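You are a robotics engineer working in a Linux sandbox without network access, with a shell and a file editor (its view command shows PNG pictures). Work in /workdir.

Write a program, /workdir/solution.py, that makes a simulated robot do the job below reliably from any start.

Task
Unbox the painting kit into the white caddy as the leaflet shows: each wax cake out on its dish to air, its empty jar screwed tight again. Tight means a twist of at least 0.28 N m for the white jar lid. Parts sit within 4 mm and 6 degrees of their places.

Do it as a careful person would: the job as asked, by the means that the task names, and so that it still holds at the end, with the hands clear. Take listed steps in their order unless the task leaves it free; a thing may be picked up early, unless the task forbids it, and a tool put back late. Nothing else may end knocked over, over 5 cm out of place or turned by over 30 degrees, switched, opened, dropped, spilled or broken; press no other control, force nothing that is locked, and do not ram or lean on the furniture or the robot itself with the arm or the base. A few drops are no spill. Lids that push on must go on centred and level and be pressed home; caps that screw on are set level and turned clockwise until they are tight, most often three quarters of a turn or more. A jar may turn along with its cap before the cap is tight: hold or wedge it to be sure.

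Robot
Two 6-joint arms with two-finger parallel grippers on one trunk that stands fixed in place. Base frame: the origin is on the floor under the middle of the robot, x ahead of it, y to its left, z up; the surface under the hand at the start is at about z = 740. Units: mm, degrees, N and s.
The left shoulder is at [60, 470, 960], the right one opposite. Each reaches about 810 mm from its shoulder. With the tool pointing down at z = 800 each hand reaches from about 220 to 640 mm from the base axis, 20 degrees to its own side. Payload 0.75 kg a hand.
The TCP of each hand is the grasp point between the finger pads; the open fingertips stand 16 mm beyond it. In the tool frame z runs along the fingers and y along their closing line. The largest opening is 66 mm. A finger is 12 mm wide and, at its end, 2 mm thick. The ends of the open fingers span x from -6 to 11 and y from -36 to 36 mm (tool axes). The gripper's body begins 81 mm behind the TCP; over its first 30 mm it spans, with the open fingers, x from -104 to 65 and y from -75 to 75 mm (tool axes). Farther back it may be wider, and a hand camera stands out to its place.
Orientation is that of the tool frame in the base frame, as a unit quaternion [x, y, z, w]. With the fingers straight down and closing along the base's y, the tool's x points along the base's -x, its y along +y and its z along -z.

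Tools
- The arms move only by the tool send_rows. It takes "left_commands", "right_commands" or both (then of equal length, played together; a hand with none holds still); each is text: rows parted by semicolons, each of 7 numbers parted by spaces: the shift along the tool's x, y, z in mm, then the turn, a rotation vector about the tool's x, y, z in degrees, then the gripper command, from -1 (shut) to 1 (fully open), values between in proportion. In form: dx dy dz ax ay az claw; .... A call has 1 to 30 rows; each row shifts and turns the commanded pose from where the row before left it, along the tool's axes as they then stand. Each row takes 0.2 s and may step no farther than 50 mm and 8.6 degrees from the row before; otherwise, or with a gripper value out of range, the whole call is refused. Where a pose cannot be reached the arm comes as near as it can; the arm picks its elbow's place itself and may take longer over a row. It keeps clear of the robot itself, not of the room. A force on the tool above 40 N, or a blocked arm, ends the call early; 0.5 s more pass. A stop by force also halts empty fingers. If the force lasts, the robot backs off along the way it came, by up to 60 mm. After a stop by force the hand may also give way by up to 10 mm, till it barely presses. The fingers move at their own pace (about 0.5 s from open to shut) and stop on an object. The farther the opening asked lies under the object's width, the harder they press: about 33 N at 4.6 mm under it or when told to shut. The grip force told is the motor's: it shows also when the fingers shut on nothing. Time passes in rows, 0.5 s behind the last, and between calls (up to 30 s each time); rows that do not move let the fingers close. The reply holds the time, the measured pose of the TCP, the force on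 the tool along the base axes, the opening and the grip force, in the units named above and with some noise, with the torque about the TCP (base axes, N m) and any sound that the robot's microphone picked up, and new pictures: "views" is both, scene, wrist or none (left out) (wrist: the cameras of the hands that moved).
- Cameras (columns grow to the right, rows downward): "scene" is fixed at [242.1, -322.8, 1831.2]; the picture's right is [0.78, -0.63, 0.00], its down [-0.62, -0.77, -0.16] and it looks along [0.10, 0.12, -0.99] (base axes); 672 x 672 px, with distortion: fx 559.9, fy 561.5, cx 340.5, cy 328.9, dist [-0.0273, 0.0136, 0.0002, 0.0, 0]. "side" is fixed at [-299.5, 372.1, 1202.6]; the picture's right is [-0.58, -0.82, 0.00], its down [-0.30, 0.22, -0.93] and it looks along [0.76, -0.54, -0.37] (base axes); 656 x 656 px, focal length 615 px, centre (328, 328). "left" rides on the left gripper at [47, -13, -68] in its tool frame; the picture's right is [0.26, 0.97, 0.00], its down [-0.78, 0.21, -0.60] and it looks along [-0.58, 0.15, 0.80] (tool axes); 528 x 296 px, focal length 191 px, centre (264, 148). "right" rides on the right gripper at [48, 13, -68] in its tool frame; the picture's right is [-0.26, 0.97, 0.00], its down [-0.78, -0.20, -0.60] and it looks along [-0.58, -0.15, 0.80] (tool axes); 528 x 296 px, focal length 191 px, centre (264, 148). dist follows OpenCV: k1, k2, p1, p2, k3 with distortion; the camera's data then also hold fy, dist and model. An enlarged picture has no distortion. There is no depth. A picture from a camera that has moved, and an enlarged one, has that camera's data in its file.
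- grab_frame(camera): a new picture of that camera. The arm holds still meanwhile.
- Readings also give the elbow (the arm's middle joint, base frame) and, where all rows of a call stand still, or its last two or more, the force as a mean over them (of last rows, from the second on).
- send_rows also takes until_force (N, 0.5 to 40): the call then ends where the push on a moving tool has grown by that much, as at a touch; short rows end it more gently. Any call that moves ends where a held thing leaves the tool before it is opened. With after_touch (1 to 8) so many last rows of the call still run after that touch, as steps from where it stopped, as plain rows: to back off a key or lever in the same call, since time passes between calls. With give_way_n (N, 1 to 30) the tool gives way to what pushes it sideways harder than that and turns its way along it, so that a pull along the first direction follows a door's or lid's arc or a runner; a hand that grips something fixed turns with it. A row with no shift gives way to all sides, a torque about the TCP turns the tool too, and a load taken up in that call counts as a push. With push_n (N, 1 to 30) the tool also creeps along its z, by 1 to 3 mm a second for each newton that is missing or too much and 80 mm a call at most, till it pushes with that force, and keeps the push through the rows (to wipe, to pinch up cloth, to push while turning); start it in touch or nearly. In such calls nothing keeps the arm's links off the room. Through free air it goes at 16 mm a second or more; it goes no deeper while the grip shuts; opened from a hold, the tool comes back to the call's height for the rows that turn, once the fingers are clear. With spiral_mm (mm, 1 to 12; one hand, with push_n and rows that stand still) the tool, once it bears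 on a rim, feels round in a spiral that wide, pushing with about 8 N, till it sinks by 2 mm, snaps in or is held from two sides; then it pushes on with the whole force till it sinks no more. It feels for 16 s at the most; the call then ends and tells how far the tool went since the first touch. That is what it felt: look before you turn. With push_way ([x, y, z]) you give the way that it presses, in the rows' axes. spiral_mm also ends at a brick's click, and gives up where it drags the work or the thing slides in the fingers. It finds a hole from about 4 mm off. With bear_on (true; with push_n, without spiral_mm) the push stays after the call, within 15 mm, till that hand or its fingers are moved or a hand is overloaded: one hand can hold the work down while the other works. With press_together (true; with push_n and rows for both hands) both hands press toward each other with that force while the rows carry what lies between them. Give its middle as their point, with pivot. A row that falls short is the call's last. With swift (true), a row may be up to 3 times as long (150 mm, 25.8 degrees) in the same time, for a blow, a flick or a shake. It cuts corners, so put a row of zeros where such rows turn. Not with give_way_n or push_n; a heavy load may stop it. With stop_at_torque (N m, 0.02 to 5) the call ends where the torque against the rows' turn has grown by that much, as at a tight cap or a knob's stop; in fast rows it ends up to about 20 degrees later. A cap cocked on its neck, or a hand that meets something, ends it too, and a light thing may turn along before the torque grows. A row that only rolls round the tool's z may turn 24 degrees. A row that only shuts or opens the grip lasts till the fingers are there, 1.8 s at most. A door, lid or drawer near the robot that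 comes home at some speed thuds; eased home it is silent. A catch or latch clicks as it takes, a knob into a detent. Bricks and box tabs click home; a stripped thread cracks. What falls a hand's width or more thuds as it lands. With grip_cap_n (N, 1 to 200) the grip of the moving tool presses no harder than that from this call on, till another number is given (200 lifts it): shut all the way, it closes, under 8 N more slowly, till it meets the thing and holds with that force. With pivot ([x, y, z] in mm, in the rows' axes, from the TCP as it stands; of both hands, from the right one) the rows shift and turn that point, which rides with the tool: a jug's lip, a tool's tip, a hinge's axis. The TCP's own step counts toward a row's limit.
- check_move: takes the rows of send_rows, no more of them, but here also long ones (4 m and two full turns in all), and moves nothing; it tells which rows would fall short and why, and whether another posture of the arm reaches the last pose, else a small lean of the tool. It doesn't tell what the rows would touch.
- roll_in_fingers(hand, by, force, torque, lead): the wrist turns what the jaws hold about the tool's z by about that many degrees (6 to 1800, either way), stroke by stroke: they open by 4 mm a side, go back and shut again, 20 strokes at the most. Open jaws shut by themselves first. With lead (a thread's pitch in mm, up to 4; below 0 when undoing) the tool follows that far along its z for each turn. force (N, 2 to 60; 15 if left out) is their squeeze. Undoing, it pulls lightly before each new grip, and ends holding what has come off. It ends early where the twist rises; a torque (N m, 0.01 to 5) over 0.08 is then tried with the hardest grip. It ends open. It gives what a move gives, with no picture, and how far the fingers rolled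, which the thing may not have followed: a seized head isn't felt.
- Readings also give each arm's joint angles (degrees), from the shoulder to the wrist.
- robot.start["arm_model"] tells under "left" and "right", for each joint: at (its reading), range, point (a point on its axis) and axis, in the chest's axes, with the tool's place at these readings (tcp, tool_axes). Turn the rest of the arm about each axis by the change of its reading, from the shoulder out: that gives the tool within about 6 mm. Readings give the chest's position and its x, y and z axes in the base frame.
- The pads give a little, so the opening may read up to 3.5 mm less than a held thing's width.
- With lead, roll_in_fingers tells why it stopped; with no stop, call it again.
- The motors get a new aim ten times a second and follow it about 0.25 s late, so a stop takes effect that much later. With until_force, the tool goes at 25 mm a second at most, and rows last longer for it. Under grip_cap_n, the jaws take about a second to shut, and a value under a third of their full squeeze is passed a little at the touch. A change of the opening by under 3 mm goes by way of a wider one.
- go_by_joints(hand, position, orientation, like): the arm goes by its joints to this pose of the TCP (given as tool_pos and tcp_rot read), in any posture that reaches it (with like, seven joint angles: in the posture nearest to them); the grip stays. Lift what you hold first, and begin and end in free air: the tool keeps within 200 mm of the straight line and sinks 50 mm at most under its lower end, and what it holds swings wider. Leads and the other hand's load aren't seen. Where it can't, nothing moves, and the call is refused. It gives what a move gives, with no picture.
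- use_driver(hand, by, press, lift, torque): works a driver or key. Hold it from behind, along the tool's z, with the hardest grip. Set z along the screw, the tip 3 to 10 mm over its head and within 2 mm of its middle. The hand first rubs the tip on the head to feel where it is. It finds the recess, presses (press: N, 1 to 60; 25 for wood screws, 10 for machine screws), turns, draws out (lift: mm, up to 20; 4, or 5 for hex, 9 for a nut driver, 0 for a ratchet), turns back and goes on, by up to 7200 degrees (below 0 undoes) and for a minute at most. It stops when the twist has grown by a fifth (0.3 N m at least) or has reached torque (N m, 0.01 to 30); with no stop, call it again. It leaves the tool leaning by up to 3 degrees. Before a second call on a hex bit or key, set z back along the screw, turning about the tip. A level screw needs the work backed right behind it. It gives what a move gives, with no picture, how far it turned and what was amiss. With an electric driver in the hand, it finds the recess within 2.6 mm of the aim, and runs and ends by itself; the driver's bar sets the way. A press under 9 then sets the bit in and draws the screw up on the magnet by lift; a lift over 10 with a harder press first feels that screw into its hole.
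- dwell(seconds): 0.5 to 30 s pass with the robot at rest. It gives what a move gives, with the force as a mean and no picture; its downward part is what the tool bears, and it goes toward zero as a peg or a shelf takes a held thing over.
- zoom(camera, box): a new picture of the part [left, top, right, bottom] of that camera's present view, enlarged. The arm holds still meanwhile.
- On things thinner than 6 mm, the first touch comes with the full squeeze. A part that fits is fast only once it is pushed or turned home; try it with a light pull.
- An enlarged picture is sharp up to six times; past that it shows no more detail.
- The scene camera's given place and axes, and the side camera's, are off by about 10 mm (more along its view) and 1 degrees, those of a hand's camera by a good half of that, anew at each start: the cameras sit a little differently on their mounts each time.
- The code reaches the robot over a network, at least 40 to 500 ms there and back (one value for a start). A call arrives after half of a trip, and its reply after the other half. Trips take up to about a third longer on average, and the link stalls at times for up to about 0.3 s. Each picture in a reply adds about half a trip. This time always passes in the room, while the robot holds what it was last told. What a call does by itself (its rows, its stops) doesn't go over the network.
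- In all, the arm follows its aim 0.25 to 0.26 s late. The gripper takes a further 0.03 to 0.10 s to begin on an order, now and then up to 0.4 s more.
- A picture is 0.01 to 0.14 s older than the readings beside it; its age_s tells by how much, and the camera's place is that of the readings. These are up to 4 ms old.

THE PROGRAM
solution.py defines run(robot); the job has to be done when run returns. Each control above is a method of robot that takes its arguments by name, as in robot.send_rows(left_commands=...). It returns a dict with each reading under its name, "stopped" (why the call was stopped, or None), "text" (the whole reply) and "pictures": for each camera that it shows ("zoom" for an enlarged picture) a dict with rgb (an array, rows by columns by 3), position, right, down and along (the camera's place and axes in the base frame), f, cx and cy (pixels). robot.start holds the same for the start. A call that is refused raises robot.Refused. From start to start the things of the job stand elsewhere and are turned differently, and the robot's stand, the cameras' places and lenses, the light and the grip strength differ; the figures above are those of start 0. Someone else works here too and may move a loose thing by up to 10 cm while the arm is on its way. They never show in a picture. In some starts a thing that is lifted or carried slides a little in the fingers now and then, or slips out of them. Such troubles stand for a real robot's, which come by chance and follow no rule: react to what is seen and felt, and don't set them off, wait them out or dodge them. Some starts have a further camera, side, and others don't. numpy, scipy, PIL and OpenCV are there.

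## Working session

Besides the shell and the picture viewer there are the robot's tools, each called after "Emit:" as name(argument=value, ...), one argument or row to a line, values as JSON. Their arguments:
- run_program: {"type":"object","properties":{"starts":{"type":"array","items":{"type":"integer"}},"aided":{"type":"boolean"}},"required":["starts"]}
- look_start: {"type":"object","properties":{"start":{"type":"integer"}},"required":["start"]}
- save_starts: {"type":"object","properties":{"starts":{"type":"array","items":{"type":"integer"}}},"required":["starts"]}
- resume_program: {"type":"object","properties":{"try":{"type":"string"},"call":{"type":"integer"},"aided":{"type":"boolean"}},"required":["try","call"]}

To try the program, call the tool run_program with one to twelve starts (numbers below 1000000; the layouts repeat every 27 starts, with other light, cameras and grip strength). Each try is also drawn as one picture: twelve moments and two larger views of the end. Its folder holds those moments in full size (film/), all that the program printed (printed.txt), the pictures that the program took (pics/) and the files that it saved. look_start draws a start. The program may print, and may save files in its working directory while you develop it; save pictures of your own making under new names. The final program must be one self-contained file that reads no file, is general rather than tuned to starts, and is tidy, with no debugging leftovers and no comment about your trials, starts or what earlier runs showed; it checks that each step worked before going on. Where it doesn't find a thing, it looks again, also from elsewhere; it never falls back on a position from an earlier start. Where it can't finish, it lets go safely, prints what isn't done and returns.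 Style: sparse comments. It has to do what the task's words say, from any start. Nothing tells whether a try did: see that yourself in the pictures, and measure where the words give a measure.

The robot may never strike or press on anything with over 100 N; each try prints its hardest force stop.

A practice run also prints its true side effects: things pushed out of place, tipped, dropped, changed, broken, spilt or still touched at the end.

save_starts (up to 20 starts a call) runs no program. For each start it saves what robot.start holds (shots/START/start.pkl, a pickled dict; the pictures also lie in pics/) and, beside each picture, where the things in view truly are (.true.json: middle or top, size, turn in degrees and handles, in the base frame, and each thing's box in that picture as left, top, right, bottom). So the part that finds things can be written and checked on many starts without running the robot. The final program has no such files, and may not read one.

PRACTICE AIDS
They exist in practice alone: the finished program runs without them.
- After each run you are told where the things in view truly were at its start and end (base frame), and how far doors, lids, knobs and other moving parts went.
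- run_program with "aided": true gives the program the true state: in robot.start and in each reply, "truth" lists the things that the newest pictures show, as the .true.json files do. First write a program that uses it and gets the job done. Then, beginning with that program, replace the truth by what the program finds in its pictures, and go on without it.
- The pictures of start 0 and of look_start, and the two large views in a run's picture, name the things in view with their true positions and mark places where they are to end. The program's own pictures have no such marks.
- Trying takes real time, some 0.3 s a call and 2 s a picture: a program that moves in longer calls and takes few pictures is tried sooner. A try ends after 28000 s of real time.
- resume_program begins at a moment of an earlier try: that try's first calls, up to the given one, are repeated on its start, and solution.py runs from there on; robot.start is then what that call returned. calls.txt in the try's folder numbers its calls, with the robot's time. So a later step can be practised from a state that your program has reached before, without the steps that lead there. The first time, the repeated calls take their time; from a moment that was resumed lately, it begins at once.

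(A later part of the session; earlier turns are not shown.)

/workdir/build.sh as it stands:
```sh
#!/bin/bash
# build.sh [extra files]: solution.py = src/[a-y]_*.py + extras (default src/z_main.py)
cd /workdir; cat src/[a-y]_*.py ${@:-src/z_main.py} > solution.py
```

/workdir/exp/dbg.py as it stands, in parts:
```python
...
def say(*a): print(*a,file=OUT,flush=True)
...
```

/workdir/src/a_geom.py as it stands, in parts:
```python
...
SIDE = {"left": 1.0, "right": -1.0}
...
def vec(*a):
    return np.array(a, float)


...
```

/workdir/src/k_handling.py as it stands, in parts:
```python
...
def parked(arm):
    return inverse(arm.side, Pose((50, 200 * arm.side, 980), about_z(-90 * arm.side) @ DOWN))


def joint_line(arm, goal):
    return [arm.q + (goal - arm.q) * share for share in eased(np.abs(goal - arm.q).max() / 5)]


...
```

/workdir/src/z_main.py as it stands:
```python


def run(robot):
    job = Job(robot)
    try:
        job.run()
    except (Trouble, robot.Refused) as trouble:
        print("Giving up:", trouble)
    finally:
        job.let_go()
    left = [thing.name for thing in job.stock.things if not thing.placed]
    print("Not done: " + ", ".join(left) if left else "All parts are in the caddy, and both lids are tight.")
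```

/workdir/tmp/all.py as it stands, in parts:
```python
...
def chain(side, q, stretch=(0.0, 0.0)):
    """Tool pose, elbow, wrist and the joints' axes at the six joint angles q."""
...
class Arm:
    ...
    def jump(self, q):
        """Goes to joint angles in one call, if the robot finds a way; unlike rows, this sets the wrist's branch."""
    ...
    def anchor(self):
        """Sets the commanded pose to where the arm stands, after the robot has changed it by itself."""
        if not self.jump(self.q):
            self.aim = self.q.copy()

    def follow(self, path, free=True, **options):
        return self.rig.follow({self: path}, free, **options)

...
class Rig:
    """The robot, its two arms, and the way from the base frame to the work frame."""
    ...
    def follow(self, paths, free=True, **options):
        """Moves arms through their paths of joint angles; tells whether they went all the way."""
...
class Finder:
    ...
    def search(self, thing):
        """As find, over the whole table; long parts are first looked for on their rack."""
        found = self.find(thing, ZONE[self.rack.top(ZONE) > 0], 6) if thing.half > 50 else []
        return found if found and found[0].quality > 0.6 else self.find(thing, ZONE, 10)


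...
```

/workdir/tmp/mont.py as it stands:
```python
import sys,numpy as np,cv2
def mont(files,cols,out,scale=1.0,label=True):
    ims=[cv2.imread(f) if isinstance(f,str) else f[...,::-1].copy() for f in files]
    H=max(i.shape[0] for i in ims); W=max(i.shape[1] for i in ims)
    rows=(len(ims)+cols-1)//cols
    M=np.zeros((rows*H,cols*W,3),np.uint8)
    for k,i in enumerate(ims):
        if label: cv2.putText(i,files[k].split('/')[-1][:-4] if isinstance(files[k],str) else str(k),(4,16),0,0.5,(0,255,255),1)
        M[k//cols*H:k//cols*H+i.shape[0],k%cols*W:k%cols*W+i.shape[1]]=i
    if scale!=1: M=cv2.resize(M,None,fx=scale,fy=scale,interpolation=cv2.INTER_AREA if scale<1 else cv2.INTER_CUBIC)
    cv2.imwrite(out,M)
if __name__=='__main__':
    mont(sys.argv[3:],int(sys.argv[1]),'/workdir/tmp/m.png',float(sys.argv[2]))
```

```bash
cd /workdir; ls runs/020_start29 runs/020_start29/film | head -40; cut -c1-220 runs/020_start29/out.txt | grep -v "^     " | head -90
```

```text
runs/020_start29:
calls.txt
film
film.png
keep.pkl
log.pkl
out.txt
pics
printed.txt
solution.py

runs/020_start29/film:
00_0s.png
01_8s.png
02_47s.png
03_68s.png
04_88s.png
05_106s.png
06_131s.png
07_147s.png
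08_180s.png
09_208s.png
10_236s.png
11_250s.png
SURVEY 11 t 6.2 C [420. -55.   0.] []
TRANSFER 11 t 6.2 real 46 jar left 12 12 [-99.05 233.33 768.49] -> [-55.  337.  768.5]  0+0 q [ 42.  24. 116.  18.  35. 109.] [ 28.  29. 107.   7.  55.  23.]
  grip 13 (40,) 40.0 0.1 F [-3.4 -4.6 -1.1]
  grip 15 (66.0,) 66.0 0.1 F [-1.  -1.1 -1.1]
  look 17 right  [ 3.88 -1.12 -0.5   0.75  0.74 -0.77] F [-1.  -1.1 -1.1]
  look 19 right  [ 0.17  0.05  0.05  0.07 -0.    0.1 ] F [ 3.6  3.5 -1. ]
  grip 22 (40,) 40.0 0.0 F [-4.   6.9 -1.4]
  grip 24 (66.0,) 66.0 0.1 F [-2.9  3.9 -1.2]
  look 26 left  [ 6.33 -0.53  2.23 -1.59  2.41  2.19] F [-2.9  3.9 -1.2]
  look 28 left  [ 0.11  0.12  0.7  -0.17 -0.14 -0.23] F [ 3.8 -7.2 -0.6]
  look 31 left  [-0.35  0.85 -0.7   0.08  0.12 -0.22] F [ 3.1 -4.  -1.8]
  seek jar q 0.91 shown 1.00 tint 1.00 [-98.3  233.95 768.49] tilt 0.1 err [ 0.7   0.94 -0.01] true tilt 0 yaw 61.0 
  settle [-0.23  0.08 -1.32] -> [-0.23  0.08 -1.32  0.02  0.25 -0.08] 0.4 in 0 F [ 0.9 -0.4  2.4]
  settle [-1.09  0.5  -0.79] -> [-1.09  0.5  -0.79 -0.04  0.3  -0.15] 0.6 in 0 F [ 0.7 -0.3  2.3]
  look 34 left  [-0.34 -0.36 -0.44 -0.05  0.09 -0.08] F [ 0.7 -0.3  2.3]
  seek jar q 0.90 shown 0.92 tint 1.00 [-98.68 233.73 768.27] tilt 0.2 err [ 0.32  0.72 -0.23] true tilt 0 yaw 61.0 
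  settle [-1.13  0.68 -0.58] -> [-0.71  0.3   0.42 -0.21  0.07 -0.09] 0.7 in 2 F [-0.5 -0.1  0. ]
  grip 37 (0, 20) 41.7 18.2 F [-1.   0.1  0.6]
  grip 39 (0, 200) 41.3 30.0 F [ 0.3 -1.  -3. ]
  look 43 left  [-1.8   0.15  0.55 -0.17  0.45 -0.52] F [ 1.8 -3.6 -2.5]
  hold q 0.74 shown 0.72 d [ 0.2  -0.03 -0.17 -0.06 -0.09 -0.01] w 41.5 [-139.11   54.35  943.28] tilt 84.7 err [ 0.87 -0.14  1.15] true tilt 84 yaw -177.0
  look 48 right NOT FIXED [0. 0. 0. 0. 0. 0.] F [-1.8 -3.2  1.6]
  inside blue wax cake [0.0, 0.68] [68.84 76.54 84.3 ] q [ 55.  16. 126. -46. -43. -16.] [ 46.  27. 130. -45. -78. -23.]
  roll 49 [185.3   7.5] {} True q5 161.9 tw -0.02 w 56.0 rel [  3.32  -1.12 -29.18] F [0.  1.  1.7]
  settle [2.16 6.85 3.24] -> [-0.61 -0.79 -0.27 -0.08 -0.41 -0.29] 0.6 in 2 F [-1.4 -0.8 -1.9]
  settle [-0.42 -0.58  1.99] -> [ 0.99 -0.78 -0.61 -0.27 -0.23 -0.26] 1.2 in 4 F [ 1.9  3.2 -5.2]
  grip 57 (0, 200) 36.5 30.6 F [2.2 2.9 0.4]
  roll 58 [-20.   2.] {} True q5 146.8 tw -0.36 w 36.5 rel [1.33 0.53 0.38] F [-1.7  1.3  0.6]
  roll 60 [-308.8    7.    -2.6] {} True q5 -162.2 tw -0.03 w 36.5 rel [ 1.47  0.55 -2.22] F [-2.6  0.6  2.2]
  gap 60 2.2 [-2.6  0.6  2.2] [ 0.6 -2.5 -0.4]
  gap 61 2.4 [ 1.7 14.9 -3.7] [ -1.5 -10.5   0.1]
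  grip 63 (48,) 47.5 0.0 F [0.3 0.1 1.5]
  roll 65 [324.6   7.5] {} True q5 162.1 tw 0.05 w 47.5 rel [ 3.76  3.1  -3.07] F [-1.5 -2.7  2.2]
  settle [ 4.5   2.91 -0.24] -> [ 0.44 -0.05 -1.34  0.29  0.05  0.15] 1.0 in 4 F [ 0.  -0.4  0.8]
  grip 70 (0, 200) 36.8 31.2 F [-0.2 -0.8  0.6]
  roll 71 [-20.   2.] {} True q5 143.5 tw -0.06 w 36.8 rel [ 1.59  1.12 -0.18] F [-0.7  1.2 -0.3]
  roll 73 [-305.5    7.    -2.5] {} True q5 -162.5 tw 0.03 w 36.8 rel [ 0.57  1.2  -5.35] F [-2.  -2.2  2.1]
  gap 73 5.4 [-2.  -2.2  2.1] [ 0.9 -0.8 -0.5]
  gap 74 19.5 [ 2.3  2.  -3.8] [-0.6 -0.7 -0.1]
   ! 75 send_rows ['heard: thud']
   ! 77 send_rows ["right hand out of reach, approached as far as the arm can: row 28 (row 28: the arm would meet the robot's body; short by 3.0 mm and 4.0 degrees)"]
   ! 79 send_rows ['heard: thud']
  grip 79 (56,) 55.8 0.0 F [-0.3 -0.2  0.8]
TROUBLE 79 Trouble the right arm cannot reach that far
  look 83 left  [-0.03  0.03 -0.01  0.01  0.02 -0.08] F [-2.8  4.2  1.5]
  hold q 0.77 shown 0.72 d [0.11 0.09 0.18 0.06 0.03 0.01] w 41.3 [-99.46 234.83 792.07] tilt 0.6 err [ 29.53 143.83  27.57] true tilt 0 yaw -109.0
  look 85 left  [ 0.03 -0.02  0.19 -0.03 -0.01 -0.03] F [-0.4  0.4  1.8]
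  hold q 0.82 shown 0.72 d [-0.01  0.02  0.15  0.04  0.06  0.01] w 41.3 [-98.68 234.74 773.72] tilt 0.1 err [ 30.32 143.74   9.22] true tilt 0 yaw -109.0
  ease True (-0.3, 2.0) (-0.0 1.1 5.0 F0) (-0.3 -0.4 3.2 F1) (0.9 -1.1 2.2 F2) (0.2 1.1 0.5 F1)
  grip 89 (54.3,) 54.3 0.0 F [-0.2 -0.4  1.6]
  look 91 left  [ 0.02  0.13 -0.01  0.01  0.   -0.03] F [ 0.4 -0.2 -3.5]
  seek jar q 0.87 shown 1.00 tint 1.00 [-99.44 229.05 752.39] tilt 33.4 err [ 29.47 137.23 -11.86] true tilt 0 yaw -109.0 LEANS
SURVEY 99 t 194.9 C [420. -55.   0.] []
TRANSFER 99 t 194.9 real 343 blue wax cake right 0 0 [-142.62   60.85  754.  ] -> [-61. -36. 766.] final 0+1 q [66. 49. 70. -1. 61. -4.] [52. 40. 85. -1. 56. 52.]
  look 103 right  [ 0.4   0.01 -0.33 -0.03 -0.11  0.09] F [-2.5 -4.5  0.6]
  seek blue wax cake q 0.94 shown 1.00 tint 1.00 [-142.69   61.06  753.97] tilt 0.0 err [ 0.31  0.06 -0.03] true tilt 0 yaw 128.0 
  settle [ -0.14  -8.56 -14.96] -> [  0.96  -9.43 -14.67  -2.12   0.91  -1.2 ] 7.6 in 3 F [ 1.   7.  23.9]
  settle [ 4.55 -0.94  2.49] -> [ 1.46 -0.54 -0.5  -0.16 -0.04 -0.04] 0.8 in 3 F [ 1.6  3.4 -3.2]
  look 112 right  [ 0.22 -0.21 -0.24  0.06 -0.01 -0.03] F [ 1.6  3.4 -3.2]
  seek blue wax cake q 0.88 shown 0.90 tint 1.00 [-139.42   61.71  754.05] tilt 0.1 err [-0.42 -0.29  0.05] true tilt 0 yaw 128.0 
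TROUBLE 112 Replan the blue wax cake is not where it was thought to be
TRANSFER 112 t 217.2 real 374 blue wax cake right 0 0 [-139.42   61.71  754.05] -> [-61. -36. 766.] final 0+1 q [65. 49. 69. -1. 62. -3.] [52. 40. 84. -1. 56. 52.]
  look 114 right  [-0.05  0.06  0.1   0.02 -0.07  0.01] F [ 0.4 -0.9 -3.8]
  seek blue wax cake q 0.91 shown 0.98 tint 0.99 [-139.07   61.78  754.01] tilt 0.1 err [-0.07 -0.22  0.01] true tilt 0 yaw 128.0 
  settle [ 0.12  3.35 11.35] -> [ 0.01 -0.37 -0.66  0.23 -0.15  0.41] 0.3 in 2 F [ 2.3  4.3 -1.4]
  settle [3.63 7.76 2.28] -> [ 0.17  0.47 -0.44 -0.28  0.11 -0.05] 0.2 in 3 F [ 1.2  2.8 -3.9]
  look 122 right  [-0.05 -0.39  0.08  0.04 -0.03  0.03] F [ 1.2  2.8 -3.9]
  seek blue wax cake q 0.89 shown 1.00 tint 1.00 [-139.14   61.55  753.98] tilt 0.1 err [-0.14 -0.45 -0.02] true tilt 0 yaw 128.0 
  settle [ 0.14  0.63 -0.55] -> [ 0.14  0.63 -0.55 -0.34  0.11 -0.08] 0.5 in 0 F [ 1.2  2.8 -3.9]
  grip 123 (0, 5) 27.9 3.4 F [1.5 2.8 0.1]
  look 126 right  [ 0.2  -0.08  0.05 -0.05  0.02  0.  ] F [0.2 0.2 1.3]
  hold q 0.79 shown 0.65 d [-0.16 -0.02 -0.04 -0.01  0.03  0.  ] w 27.9 [-64.74 -39.53 783.4 ] tilt 1.2 err [ 0.26 -0.53 -0.6 ] true tilt 1 yaw 60.0
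  look 128 right  [-0.23 -0.09 -0.1  -0.06 -0.01  0.06] F [-0.9 -0.2  1.7]
  hold q 0.57 shown 0.65 d [-0.12 -0.   -0.03 -0.01  0.02  0.  ] w 27.9 [-62.24 -38.63 772.01] tilt 0.8 err [-0.24  0.37  0.01] true tilt 1 yaw 60.0
  ease True (np.float64(3.0185120349347017), 1.2) (-1.1 -2.6 5.1 F0) (0.1 2.9 5.2 F1) (-1.5 -2.2 1.2 F2) (2.1 1.0 2.1 F0) (0.0 -1.2 -1.2 F2)
  grip 133 (41,) 40.8 0.2 F [-0.8 -0.4  3.9]
  look 135 right  [ 0.06  0.11  0.08  0.03 -0.01 -0.01] F [-0.6 -0.1 -2.7]
  seek blue wax cake q 0.96 shown 0.82 tint 1.00 [-61.74 -36.84 765.92] tilt 0.1 err [-0.74  0.16 -0.08] true tilt 0 yaw 60.0 
  => placed [1.12 0.08 0.05]
SURVEY 143 t 248.8 C [420. -55.   0.] []
real 439.62898445129395
```

```bash
cd /workdir; cat src/c_model.py src/d_kin.py; cat shots/2/pics/*scene.true.json | python3 -c "
import json,sys
d=json.load(sys.stdin)
for t in (d if isinstance(d,list) else d['things']): print({k:v for k,v in t.items() if k!='box'})" | cut -c1-250
```

```text
# ---------------------------------------------------------------- the caddy, the board and the cartons
# The work frame starts under the caddy's middle, with x toward its tall rail and the base frame's heights.

TABLE, BOARD, FLOOR, RIM, DECK, RAIL, RACK = 740.0, 749.0, 753.0, 769.0, 765.0, 801.0, 771.0
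COLOUR_SIDE = {"pink": 1.0, "blue": -1.0}
DISH = {c: vec(-61, 36 * s, DECK) for c, s in COLOUR_SIDE.items()}
TUBE_HOLE = {c: vec(65, 105 * s, RAIL) for c, s in COLOUR_SIDE.items()}
PEN_HOLE = {c: vec(65, 52 * s, RAIL) for c, s in COLOUR_SIDE.items()}
WELLS = [vec(-61, 105 * s, DECK) for s in (1, -1)]
BEDS = [vec(-1, 62 * s, DECK) for s in (1, -1)]
SLOT = vec(65, 0, RAIL)
CARTON_HALF, BOARD_HALF = (138.0, 108.0), (160.0, 400.0)
RINGS = [(c, place[c], r) for c in COLOUR_SIDE for place, r in ((DISH, 17.0), (TUBE_HOLE, 13.4), (PEN_HOLE, 6.9))]


def sides(half):
    return (X, Y, half[0], half[1]), (-X, Y, half[0], half[1]), (Y, X, half[1], half[0]), (-Y, X, half[1], half[0])


def caddy_edges():
    parts = [rectangle(SLOT, 3.25, 5.75, BLACK, WHITE, 1.5), rectangle(vec(67.5, 0, RAIL), 22.5, 135, WHITE, None, 6)]
    for colour, centre, r in RINGS:
        count = int(2 * r) + 16
        parts += [circle(centre + 0.3 * Z, r + 4.3, RING[colour], WHITE, count),
                  circle(centre + 0.3 * Z, r + 0.9, WHITE, RING[colour], count, FINE)]
    for s, well, bed in zip((1, -1), WELLS, BEDS):
        parts += [circle(well, 19.85, SHADE, WHITE, 36), rectangle(bed, 25.2, 45.2, SHADE, WHITE, 5),
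                  segment((-90, 135 * s, DECK), (45, 135 * s, DECK), s * Y, WHITE, None, 22)]
    return join(parts + [segment((-90, -135, DECK), (-90, 135, DECK), -X, WHITE, None, 44)])


def carton_edges(eye):
    parts = []
    for out, along, reach, half in sides(CARTON_HALF):
        for face, inset, foot, colour in ((out, 0.0, (0.0, 750.6), WOOD), (-out, 3.1, (4.8, FLOOR), CREAM)):
            p = out * (reach - inset - 1.4 * (face @ out)) + Z * (RIM - 1.3)
            k = unit(np.cross(along, eye - p))
            p = p + 1.4 * k * np.sign(k @ face)
            low = out * (reach - foot[0]) + Z * foot[1]
            if (eye - low) @ face > 0:
                p = low
            parts.append(segment(p - along * (half - 14), p + along * (half - 14), face, PURPLE, colour, 22))
    return join(parts)


def board_edges(eye):
    parts = []
    for out, along, reach, half in sides(BOARD_HALF):
        p = out * reach + Z * (BOARD - 0.9)
        e = segment(p - along * half, p + along * half, out, WOOD, GREEN, int(half / 8))
        parts.append(e if (eye - p) @ out < 0 else e[:0])
    return join(parts)


CADDY_EDGES = caddy_edges()
CARTON_SOLIDS = open_box(*CARTON_HALF, 3, BOARD, FLOOR, RIM)
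RACK_SOLIDS = sum((box((x, x + 7), (-77, 77), (FLOOR, RACK)) for x in (-67, 8)), Solids())
RACK_SOLIDS += sum((box((x, x + 7), (y - 2.5, y + 2.5), (RACK, 778)) for x in (-67, 8) for y in (-66, -44, 44, 66)), Solids())
RACK_TOP = box((-67, 15), (-77, 77), (FLOOR, RACK))
FIXTURES = {
    "caddy": (Pose(), lambda eye: CADDY_EDGES, box((-90, 90), (-135, 135), (BOARD, DECK)) + box((45, 90), (-135, 135), (BOARD, RAIL))),
    "board": (Pose((-25, 0, 0)), board_edges, box((-160, 160), (-400, 400), (TABLE, BOARD)) + box((-235, 900), (-900, 900), (600, TABLE))),
    "left carton": (Pose((-25, 282, 0)), carton_edges, CARTON_SOLIDS),
    "right carton": (Pose((-25, -282, 0)), carton_edges, CARTON_SOLIDS + RACK_SOLIDS)}


class Site:
    """Where the fixtures stand in the work frame."""

    def __init__(self):
        self.poses = {name: entry[0] for name, entry in FIXTURES.items()}
        self.clutter = Solids()

    def solids(self):
        return sum((FIXTURES[name][2].moved(pose) for name, pose in self.poses.items()), Solids())

    def edges(self, view, names=FIXTURES, margin=-40):
        """The fixtures' edges that the view should show."""
        eye = view.pose.p
        e = join([FIXTURES[n][1](self.poses[n].inv()(eye)).moved(self.poses[n]) for n in names])
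        e = e[view.inside(view.project(e.p), margin) & ((e.p - eye) @ view.pose.R[:, 2] > 25)]
        e = e[(e.tag != FINE) | (view.f / np.linalg.norm(e.p - eye, axis=1) > 2.2)]
        return e[~(self.solids() + self.clutter).hides(e.p, eye, 1.4)]

    def marks(self):
        """Points on the coloured rings and on the cartons' walls, by colour."""
        marks = {c: self.poses["caddy"](np.vstack([circle(p, r + 2.6, WHITE, None, 16).p for k, p, r in RINGS if k == c]))
                 for c in COLOUR_SIDE}
        wall = rectangle(Z * 762, 136, 106, WHITE, None, 16).p
        return dict(marks, purple=np.vstack([self.poses[side + " carton"](wall) for side in SIDE]))

    def fit_camera(self, view, spread, reaches=(6, 4, 2.5, 2), start=np.zeros(6)):
        """Fits a nudge of the view's pose to the fixtures."""
        base = view.pose
        view.pose = base.nudged(start)
        e, view.pose = self.edges(view), base
        if len(e) < 10:
            return None
        return fit_edges(lambda x: [(view, e, base.nudged(x), True)], start, spread, reaches, np.zeros(6))

    def search_camera(self, view, spread, turn):
        """As fit_camera, for a view whose pose may be off by several degrees."""
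        maps = {k: np.sqrt(cv2.GaussianBlur(m.astype(np.float32), (0, 0), 0.014 * view.f)) for k, m in mark_maps(view.img).items()}
        grid = np.linspace(-turn, turn, 2 * int(turn / 1.6) + 3)
        turns = np.stack(np.meshgrid(grid, grid, grid), -1).reshape(-1, 3)
        Rs = Rotation.from_rotvec(np.radians(turns)).as_matrix() @ view.pose.R
        score = np.zeros(len(turns))
        for name, points in self.marks().items():
            d = (points - view.pose.p) @ Rs
            uv = d[..., :2] / np.maximum(d[..., 2:], 1e-3) * view.f + view.c
            score += (view.sample(uv, maps[name]) * view.inside(uv)).sum(1)
        fits = []
        for _ in range(6):
            best = turns[score.argmax()]
            score[np.linalg.norm(turns - best, axis=1) < 3] = -1
            fits.append(self.fit_camera(view, spread, (10, 9, 7, 5, 4, 3, 2, 2), np.r_[0, 0, 0, best]))
        return max((f for f in fits if f), key=lambda f: f.count, default=None)

    def colour_gain(self, views):
        """The factors that give the cartons' floors their known colour."""
        grid = np.mgrid[-115:116:10, -85:86:10, FLOOR:FLOOR + 1].reshape(3, -1).T
        points = np.vstack([self.poses[side + " carton"](grid) for side in SIDE])
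        seen = np.vstack([v.sample(v.project(points))[v.open_at(v.project(points))] for v in views])
        seen = seen[seen.sum(1) > np.percentile(seen.sum(1), 45)] if len(seen) > 40 else CREAM[None]
        return CREAM / np.median(seen, 0)


def chroma(img):
    level = np.log(cv2.GaussianBlur(img, (0, 0), 0.7) + 12)
    return level[..., 0] - level[..., 1], level[..., 2] - level[..., 1], level.mean(2)


def mark_maps(img):
    red, blue, light = chroma(img)
    red, blue = red - np.median(red) + 0.05, blue - np.median(blue) - 0.08
    return {"pink": np.clip((np.minimum(red - 0.12, blue + 0.02)) / 0.1, 0, 1) * (light > 4.6) * (blue < red),
            "blue": np.clip((blue - red - 0.3) / 0.2, 0, 1) * (blue > 0.1),
            "purple": np.clip(np.minimum(blue - 0.05, red - 0.08) / 0.1, 0, 1) * (light < 4.8)}


def find_layout(view, cell=4.0):
    """A rough pose of the work frame in the base frame from an overhead view, and how well it matches."""
    def features(img):
        red, blue, light = chroma(img.astype(np.float32))
        return np.dstack([2 * red, blue, 0.25 * np.maximum(light, np.median(light) - 0.3)])

    x, y = np.mgrid[-210:161:cell, -424:425:cell]
    pattern = np.tile(GREEN, x.shape + (1,))
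    pattern[(np.abs(x + 25) < BOARD_HALF[0]) & (np.abs(y) < BOARD_HALF[1])] = WOOD
    pattern[(np.abs(x) < 90) & (np.abs(y) < 135)] = WHITE
    for rim, colour in ((1, PURPLE), (-6, CREAM)):
        pattern[(np.abs(x + 25) < CARTON_HALF[0] + rim) & (np.abs(np.abs(y) - 282) < CARTON_HALF[1] + rim)] = colour
    pattern, best = features(pattern), (-1, None)
    grid = np.mgrid[-460:461:cell, -800:801:cell, 0:1].transpose(1, 2, 3, 0)[:, :, 0]
    for turn in np.arange(-45, 46, 1.5):
        frame = planar(470, 0, turn)
        match = cv2.matchTemplate(features(view.sample(view.project(frame(grid) + Z * 760))), pattern, cv2.TM_CCOEFF_NORMED)
        _, score, _, (j, i) = cv2.minMaxLoc(match)
        if score > best[0]:
            best = score, frame * Pose(grid[i, j] - (x[0, 0], y[0, 0], 0))
    return best[::-1]


# ---------------------------------------------------------------- kinematics and the hand's shape

UPPER, ELBOW_BEND, FORE, HAND = 305.94, 11.25, 300.0, 200.0
Q_LOW, Q_HIGH = vec(-175, -104, 2, -175, -105, -175), vec(175, 70, 178, 175, 126, 175)
TIP, PAD_X = 16.0, 3.3
MASSES = (0.8, 0.7, 0.7)


def about_y(deg):
    c, s = np.cos(np.radians(deg)), np.sin(np.radians(deg))
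    return np.array([[c, 0, s], [0, 1, 0], [-s, 0, c]])


def about_z(deg):
    c, s = np.cos(np.radians(deg)), np.sin(np.radians(deg))
    return np.array([[c, -s, 0], [s, c, 0], [0, 0, 1]])


def shoulder(side):
    return vec(60, 470 * side, 960)


def chain(side, q, stretch=(0.0, 0.0)):
    """Tool pose, elbow, wrist and the joints' axes at the six joint angles q."""
    waist = about_z(-side * q[0])
    elbow = shoulder(side) + waist @ about_y(q[1] + ELBOW_BEND)[:, 2] * (UPPER + stretch[0])
    fore = waist @ about_y(q[1] + q[2])
    wrist = elbow + fore[:, 2] * (FORE + stretch[1])
    rolled = fore @ about_z(-side * q[3])
    R = rolled @ about_y(q[4]) @ about_z(-side * q[5])
    axes = np.array([-side * Z, waist[:, 1], waist[:, 1], -side * fore[:, 2], rolled[:, 1], -side * R[:, 2]])
    return Pose(wrist + R[:, 2] * HAND, R), elbow, wrist, axes


def jacobian(side, q):
    """Tool shift (mm) and turn (degrees) for each degree of each joint."""
    tool, elbow, wrist, axes = chain(side, q)
    levers = tool.p - np.array([shoulder(side)] * 2 + [elbow] + [wrist] * 3)
    return np.vstack([np.radians(np.cross(axes, levers)).T, axes.T])


def gravity_torques(side, q):
    tool, elbow, wrist, axes = chain(side, q)
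    base = shoulder(side)
    weights = [(1, base + 0.7 * (elbow - base)), (2, elbow + 0.6 * (wrist - elbow)), (5, tool((-8, 0, -110)))]
    pivots = [base, base, elbow, wrist, wrist, wrist]
    return vec(*[sum(axes[j] @ np.cross(at - pivots[j], -Z) * m * 0.0098 for m, (last, at) in zip(MASSES, weights) if last >= j)
                 for j in range(6)])


def inverse(side, pose, near=None):
    """Joint angles for a tool pose, elbow up, or None; near picks the wrist's branch."""
    d = pose.p - pose.R[:, 2] * HAND - shoulder(side)
    length = norm(d)
    if not 130 < length < UPPER + FORE - 0.3:
        return None
    q0 = -side * heading(d)
    lift = np.degrees(np.arccos((UPPER ** 2 + length ** 2 - FORE ** 2) / (2 * UPPER * length)))
    bend = np.degrees(np.arccos((length ** 2 - UPPER ** 2 - FORE ** 2) / (2 * UPPER * FORE)))
    q1, q2 = np.degrees(np.arccos(d[2] / length)) - lift - ELBOW_BEND, bend + ELBOW_BEND
    W = (about_z(-side * q0) @ about_y(q1 + q2)).T @ pose.R
    q4 = np.degrees(np.arccos(np.clip(W[2, 2], -1, 1)))
    q3, q5 = -side * np.degrees(np.arctan2(W[1, 2], W[0, 2])), -side * np.degrees(np.arctan2(W[2, 1], -W[2, 0]))
    q = vec(q0, q1, q2, q3, q4, q5)
    flipped = vec(q0, q1, q2, wrap(q3 + 180), -q4, wrap(q5 + 180))
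    if near is None:
        return flipped if abs(q3) > 105 else q
    q = flipped if near[4] < 0 else q
    q[[3, 5]] = near[[3, 5]] + wrap(q[[3, 5]] - near[[3, 5]])
    return q


def finger_point(s, width, x, y, back):
    """A point of finger s, y out from its inner face and back from its tip, in the tool frame."""
    return vec(x, s * (width / 2 + y + 0.097 * back), TIP - back)


def finger_edges(width, eye, length=26.0):
    parts = []
    for s in (1, -1):
        near, far, outer = (finger_point(s, width, x, y, 0) for x, y in ((8.3, 0), (-1.65, 0), (8.3, 1.55)))
        parts += [segment(outer, finger_point(s, width, 8.3 + 0.195 * length, 1.55 + 0.354 * length, length),
                          X + s * Y, BLACK, WHITE, 24), segment(near, outer, X + Z, BLACK, WHITE, 2)]
        if s * eye[1] < width / 2 - 3:
            parts += [segment(near, far, -s * Y, BLACK, WHITE, 8),
                      segment(far, finger_point(s, width, -1.65 - 0.355 * length, 0, length), -s * Y, BLACK, WHITE, 24)]
    return join(parts)


def finger_section(s, width, back):
    thick = np.interp(back, (0, 38, 55, 75), (1.6, 15.5, 30, 34))
    near, far = 8.3 + 0.2 * back + np.interp(back, (38, 55), (0, 3)), -1.7 - 0.355 * min(back, 50)
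    inner = -0.097 * back * (back > 45)
    return np.array([finger_point(s, width, x, y, back) for x in (near, far) for y in (inner, thick)])


def finger_mask(view, tool, width, grow=3):
    mask = np.zeros(view.img.shape[:2], np.uint8)
    for s in (1, -1):
        for a, b in ((0, 38), (38, 55), (55, 68)):
            uv = view.project(tool(np.vstack([finger_section(s, width, a), finger_section(s, width, b)])))
            cv2.fillConvexPoly(mask, cv2.convexHull(np.clip(uv, -3000, 3000).round().astype(np.int32)), 1)
    return cv2.dilate(mask, np.ones((2 * grow + 1,) * 2, np.uint8)).astype(np.float32)
{'name': 'wax jar', 'centre': [321.0, 178.0, 767.0], 'size': [38.0, 38.0, 28.0], 'yaw': 61.0, 'tilt': 0, 'foot_top_z': [753.0, 781.0]}
{'name': 'pink wax cake', 'centre': [315.0, 275.0, 758.0], 'size': [29.0, 29.0, 10.0], 'yaw': -90.0, 'tilt': 0, 'foot_top_z': [753.0, 763.0]}
{'name': 'lilac sorting tray', 'centre': [415.0, 168.0, 761.0], 'size': [88.0, 48.0, 16.0], 'yaw': 90.0, 'tilt': 0, 'foot_top_z': [753.0, 769.0]}
{'name': 'pink placing pen', 'centre': [377.0, -283.0, 778.0], 'size': [13.0, 13.0, 120.0], 'yaw': 90.0, 'tilt': 90, 'foot_top_z': [771.0, 785.0]}
{'name': 'pink drill tube', 'centre': [545.0, -215.0, 776.0], 'size': [25.0, 25.0, 54.0], 'yaw': 161.0, 'tilt': 0, 'foot_top_z': [749.0, 803.0]}
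{'name': 'wax jar', 'centre': [291.0, 36.0, 763.0], 'size': [38.0, 38.0, 28.0], 'yaw': -109.0, 'tilt': 0, 'foot_top_z': [749.0, 777.0]}
{'name': 'blue wax cake', 'centre': [320.0, 178.0, 762.0], 'size': [29.0, 29.0, 10.0], 'yaw': -18.0, 'tilt': 0, 'foot_top_z': [757.0, 767.0]}
{'name': 'lilac sorting tray', 'centre': [492.0, 243.0, 761.0], 'size': [88.0, 48.0, 16.0], 'yaw': 78.0, 'tilt': 0, 'foot_top_z': [753.0, 769.0]}
{'name': 'blue placing pen', 'centre': [377.0, -393.0, 778.0], 'size': [13.0, 13.0, 120.0], 'yaw': 90.0, 'tilt': 90, 'foot_top_z': [771.0, 785.0]}
{'name': 'blue drill tube', 'centre': [569.0, -342.0, 767.0], 'size': [25.0, 25.0, 54.0], 'yaw': -141.0, 'tilt': 0, 'foot_top_z': [740.0, 794.0]}
{'name': 'guarded tweezers', 'centre': [377.0, -337.0, 774.0], 'size': [10.0, 5.0, 120.0], 'yaw': 90.0, 'tilt': 90, 'foot_top_z': [771.0, 777.0]}
{'name': 'white jar lid', 'centre': [321.0, 178.0, 778.0], 'size': [43.0, 43.0, 12.0], 'yaw': 61.0, 'tilt': 0, 'foot_top_z': [772.0, 784.0]}
{'name': 'white jar lid', 'centre': [291.0, 36.0, 774.0], 'size': [43.0, 43.0, 12.0], 'yaw': -109.0, 'tilt': 0, 'foot_top_z': [768.0, 780.0]}
{'name': 'purple kit carton', 'centre': [395.0, 227.0, 759.0], 'size': [216.0, 276.0, 20.0], 'yaw': -90.0, 'tilt': 0, 'foot_top_z': [749.0, 769.0]}
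{'name': 'white desk caddy', 'centre': [420.0, -55.0, 775.0], 'size': [270.0, 180.0, 52.0], 'yaw': -90.0, 'tilt': 0, 'foot_top_z': [749.0, 801.0]}
{'name': 'unboxing project board', 'centre': [395.0, -55.0, 744.0], 'size': [800.0, 320.0, 9.0], 'yaw': -90.0, 'tilt': 0, 'foot_top_z': [740.0, 749.0]}
```

View /workdir/runs/020_start29/film.png

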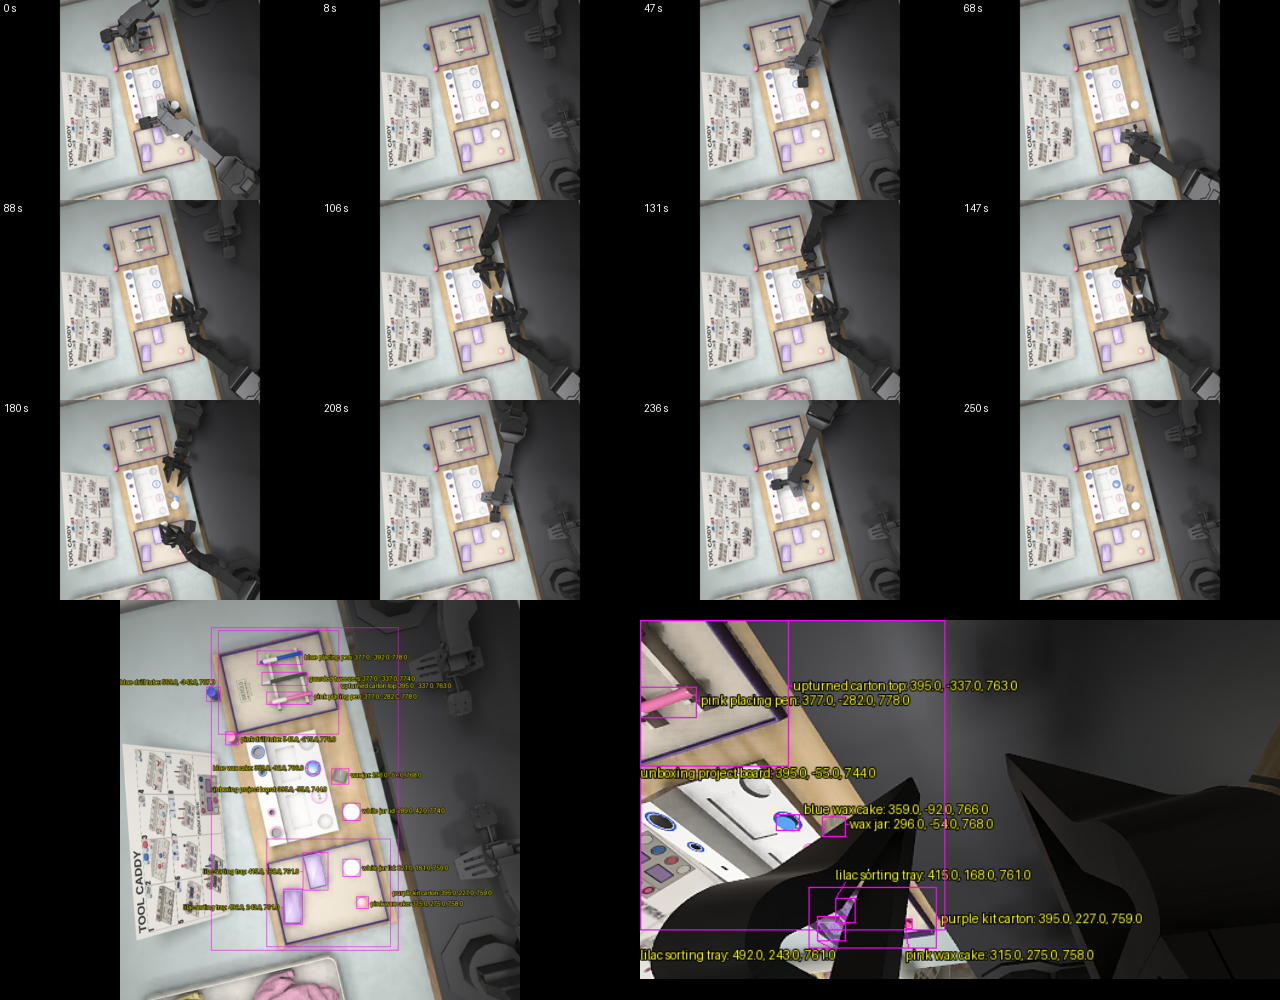

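```bash
cd /workdir; grep -A12 "^SURVEY 99" runs/020_start29/out.txt | cut -c1-160; sed -n 72,80p runs/020_start29/calls.txt | cut -c1-200
```

```text
SURVEY 99 t 194.9 C [420. -55.   0.] []
     pink wax cake [-104.93  330.13  758.  ] tilt 0.0 err [ 0.07  0.13 -0.  ] true tilt 0 yaw -90.0 
     blue wax cake [-142.62   60.85  754.  ] tilt 0.0 err [ 0.38 -0.15  0.  ] true tilt 0 yaw 128.0 
     jar [-128.89   91.08  764.49] tilt 0.0 err [ 0.11  0.08 -0.01] true tilt 0 yaw -109.0 
     jar [-99.44 229.05 752.39] tilt 33.4 err [ 29.47 137.23 -11.86] true tilt 0 yaw -109.0 
     lilac tray [ 71.86 297.92 761.03] tilt 0.1 err [-0.14 -0.08  0.03] true tilt 0 yaw 78.0 
     lilac tray [ -5.   223.06 761.02] tilt 0.0 err [0.   0.06 0.02] true tilt 0 yaw 90.0 
     pink tube [ 124.95 -159.9   776.  ] tilt 0.0 err [-0.05  0.1  -0.  ] true tilt 0 yaw 161.0 
     blue tube [ 149.08 -286.94  766.99] tilt 0.0 err [ 0.08  0.06 -0.01] true tilt 0 yaw -141.0 
     pink pen [ -43.26 -227.65  777.4 ] tilt 90.0 err [-0.26  0.35 -0.6 ] true tilt 90 yaw 90.0 
     blue pen [ -43.25 -337.77  777.4 ] tilt 90.0 err [-0.25  0.23 -0.6 ] true tilt 90 yaw 90.0 
     tweezers [ -43.02 -282.2   773.5 ] tilt 90.0 err [-0.02 -0.2  -0.5 ] true tilt 90 yaw 90.0 
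TRANSFER 99 t 194.9 real 343 blue wax cake right 0 0 [-142.62   60.85  754.  ] -> [-61. -36. 766.] final 0+1 q [66. 49. 70. -1. 61. -4.] [52. 40. 85. -1. 56. 52
72 157.9 s send_rows
73 161.3 s send_rows
74 163.1 s send_rows
75 165.7 s send_rows
76 168.9 s send_rows
77 175.3 s send_rows
78 176.1 s go_by_joints
79 177.1 s send_rows
80 179.8 s send_rows
```

```bash
cd /workdir; cat > exp/e13.py <<'EOF'
import re
@guarded
def run(robot):
    rig=Rig(robot)
    for a in rig.arms.values(): a.anchor()
    rig.follow({a:joint_line(a,parked(a)) for a in rig.arms.values()})
    for name in ('right','left'):
      arm=rig.arms[name]
      for sg in (1,-1):
        out=[]
        for q5 in (0,30,60,90,120,150,170,-30,-60,-90,-120,-150) if name=='right' else (0,60,170,-60):
            q=vec(30,-5,95,0,55*sg,q5)
            if not arm.jump(q): out.append((q5,'nojump')); continue
            aim=arm.aim.copy()
            rows=arm.rows([aim+np.eye(6)[4]*sg*2.0*(k+1) for k in range(30)]); arm.aim=aim
            t=robot.check_move(**rows)['text']
            m=re.search(r'row (\d+)',t)
            out.append((q5,int(55+2*int(m.group(1))) if m else None, 'B' if 'body' in t else ''))
            if q5==0: say(t[:400])
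        say(name,sg,out)
EOF
./build.sh exp/dbg.py exp/e13.py
```

```text
(no output)
```

Emit:
run_program(
  starts=[29],
)

```text
start 29: the program ran to its end; ended at 64 s after 67 calls; force stops 0; side effects: none; picture: runs/021_start29/film.png
truly, at the start (base frame, mm): wax jar middle [321.0, 178.0, 767.0], turned 61.0 degrees; pink wax cake middle [315.0, 275.0, 758.0], turned -90.0 degrees; lilac sorting tray middle [415.0, 168.0, 761.0], turned 90.0 degrees; pink placing pen middle [377.0, -283.0, 778.0], turned 90.0 degrees; pink drill tube middle [545.0, -215.0, 776.0], turned 161.0 degrees; wax jar middle [291.0, 36.0, 763.0], turned -109.0 degrees; blue wax cake middle [320.0, 178.0, 762.0], turned -18.0 degrees; lilac sorting tray middle [492.0, 243.0, 761.0], turned 78.0 degrees; blue placing pen middle [377.0, -393.0, 778.0], turned 90.0 degrees; blue drill tube middle [569.0, -342.0, 767.0], turned -141.0 degrees; guarded tweezers middle [377.0, -337.0, 774.0], turned 90.0 degrees; white jar lid middle [321.0, 178.0, 778.0], turned 61.0 degrees; white jar lid middle [291.0, 36.0, 774.0], turned -109.0 degrees; white desk caddy middle [420.0, -55.0, 775.0], turned -90.0 degrees; purple kit carton middle [395.0, 227.0, 759.0], turned -90.0 degrees; unboxing project board middle [395.0, -55.0, 744.0], turned -90.0 degrees
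truly, at the end (base frame, mm): wax jar middle [321.0, 178.0, 767.0], turned 61.0 degrees; pink wax cake middle [315.0, 275.0, 758.0], turned -90.0 degrees; lilac sorting tray middle [415.0, 168.0, 761.0], turned 90.0 degrees; pink placing pen middle [377.0, -283.0, 778.0], turned 90.0 degrees; pink drill tube middle [545.0, -215.0, 776.0], turned 161.0 degrees; wax jar middle [291.0, 36.0, 763.0], turned -109.0 degrees; blue wax cake middle [320.0, 178.0, 762.0], turned -18.0 degrees; lilac sorting tray middle [492.0, 243.0, 761.0], turned 78.0 degrees; blue placing pen middle [377.0, -393.0, 778.0], turned 90.0 degrees; blue drill tube middle [569.0, -342.0, 767.0], turned -141.0 degrees; guarded tweezers middle [377.0, -337.0, 774.0], turned 90.0 degrees; white jar lid middle [321.0, 178.0, 778.0], turned 61.0 degrees; white jar lid middle [291.0, 36.0, 774.0], turned -109.0 degrees
```

```bash
cd /workdir; cut -c1-420 runs/021_start29/out.txt
```

```text
every row is in reach
right 1 [(0, None, ''), (30, None, ''), (60, None, ''), (90, None, ''), (120, None, ''), (150, None, ''), (170, None, ''), (-30, None, ''), (-60, None, ''), (-90, None, ''), (-120, None, ''), (-150, None, '')]
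right hand would fall short: row 26, 27, 28, 29, 30 (row 26: joint 5 at its end (1 is at the shoulder); short by 6.0 mm and 2.0 degrees; no clear posture reaches the last pose from here; it does with the tool turned by [12.0, 7.0, 7.0] degrees about the base axes)
right -1 [(0, 107, ''), (30, 107, ''), (60, 107, ''), (90, 107, ''), (120, 107, ''), (150, 107, ''), (170, 107, ''), (-30, 107, ''), (-60, 107, ''), (-90, 107, ''), (-120, 107, ''), (-150, 107, '')]
every row is in reach
left 1 [(0, None, ''), (60, None, ''), (170, None, ''), (-60, None, '')]
left hand would fall short: row 26, 27, 28, 29, 30 (row 26: joint 5 at its end (1 is at the shoulder); short by 6.0 mm and 2.0 degrees; no clear posture reaches the last pose from here; it does with the tool turned by [12.0, -7.0, 7.0] degrees about the base axes)
left -1 [(0, 107, ''), (60, 107, ''), (170, 107, ''), (-60, 107, '')]
real 77.58744978904724
```

```bash
cd /workdir; cat tmp/lib.py | head -40; python3 - <<'EOF'
import pickle,sys
sys.path.insert(0,'tmp')
from lib import *
L=pickle.load(open('runs/020_start29/log.pkl','rb'))
for k in (73,74,75,76,77):
    e=L[k]
    for n in ('right','left'):
        q=e['q'][n]; t,el,w,_=chain(SIDE[n],q)
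        print(k+1,n,q.round(),'tcp',t.p.round(),'wrist',w.round(),'elbow',el.round())
EOF
```

```text
import glob,pickle
src=''.join(open(f).read() for f in sorted(glob.glob('/workdir/src/[a-y]_*.py')))
exec(compile(src,'/workdir/tmp/all.py','exec'),globals())
open('/workdir/tmp/all.py','w').write(src)
import sys; sys.path.insert(0,'/workdir/tmp')
from mont import mont
np.set_printoptions(suppress=True,linewidth=200,precision=2)
def draw(v,e,pose=None,ok=None,k=1,im=None):
    if im is None:
        im=np.clip(v.img,0,255).astype(np.uint8); im=cv2.resize(im,None,fx=k,fy=k,interpolation=cv2.INTER_CUBIC)
    uv=(v.project(e.p if hasattr(e,'p') else e,pose)+0.5)*k-0.5
    for i,u in enumerate(uv):
        if np.abs(u).max()<5000: cv2.circle(im,tuple(int(round(a*16)) for a in u),14,(0,255,0) if ok is None or ok[i] else (255,0,0),-1,cv2.LINE_AA,4)
    return im
def caddy_of(s):
    from truth import truth
    C=np.array([t for t in truth(s%27) if 'tweez' in t['name']][0]['centre'])+[43,282,0]; C=np.round((C-[20,-5,0])/50)*50+[20,-5,0]; C[2]=0
    return C
def mosaic_of(d):
    K=pickle.load(open(d+'/keep.pkl','rb')); R=K['pose'][1]
    v=View(dict(rgb=K['img'],f=K['f'],cx=K['c'][0]+.5,cy=K['c'][1]+.5,position=K['pose'][0],right=R[:,0],down=R[:,1],along=R[:,2])); v.hidden=K['hidden'].astype(np.float32)
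    return v
def u8(img): return np.clip(img,0,255).astype(np.uint8)
def show(im,name='m'): cv2.imwrite(f'/workdir/tmp/{name}.png',np.ascontiguousarray(u8(im)[...,::-1]))
74 right [  48.   27.  129.  -43.  -76. -163.] tcp [272. -37. 942.] wrist [ 270. -237.  929.] elbow [ 186. -330. 1201.]
74 left [ 55.  15. 126. -46. -44. -16.] tcp [264.  12. 948.] wrist [ 249.  204. 1000.] elbow [ 140.  358. 1233.]
75 right [  42.   25.  135.  -48.  -81. -164.] tcp [271. -80. 940.] wrist [ 269. -279.  925.] elbow [ 193. -348. 1207.]
75 left [ 55.  15. 126. -46. -44. -16.] tcp [264.  12. 948.] wrist [ 249.  204. 1000.] elbow [ 139.  358. 1233.]
76 right [  42.   25.  135.  -48.  -81. -164.] tcp [271. -80. 940.] wrist [ 268. -280.  926.] elbow [ 193. -349. 1208.]
76 left [ 40.  -4. 140. -67. -49.  -2.] tcp [266. 120. 993.] wrist [ 251.  312. 1048.] elbow [  90.  445. 1263.]
77 right [ 59.  40. 136.  -9. -98. -32.] tcp [271. -67. 891.] wrist [ 196. -248.  850.] elbow [ 185. -265. 1150.]
77 left [ 40.  -4. 140. -67. -49.  -2.] tcp [265. 120. 993.] wrist [ 251.  312. 1048.] elbow [  90.  445. 1263.]
78 right [ 59.  40. 136.  -9. -98. -32.] tcp [271. -66. 890.] wrist [ 196. -247.  850.] elbow [ 185. -265. 1150.]
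78 left [ 40.  -4. 140. -67. -49.  -2.] tcp [265. 120. 994.] wrist [ 251.  312. 1048.] elbow [  90.  445. 1263.]
```

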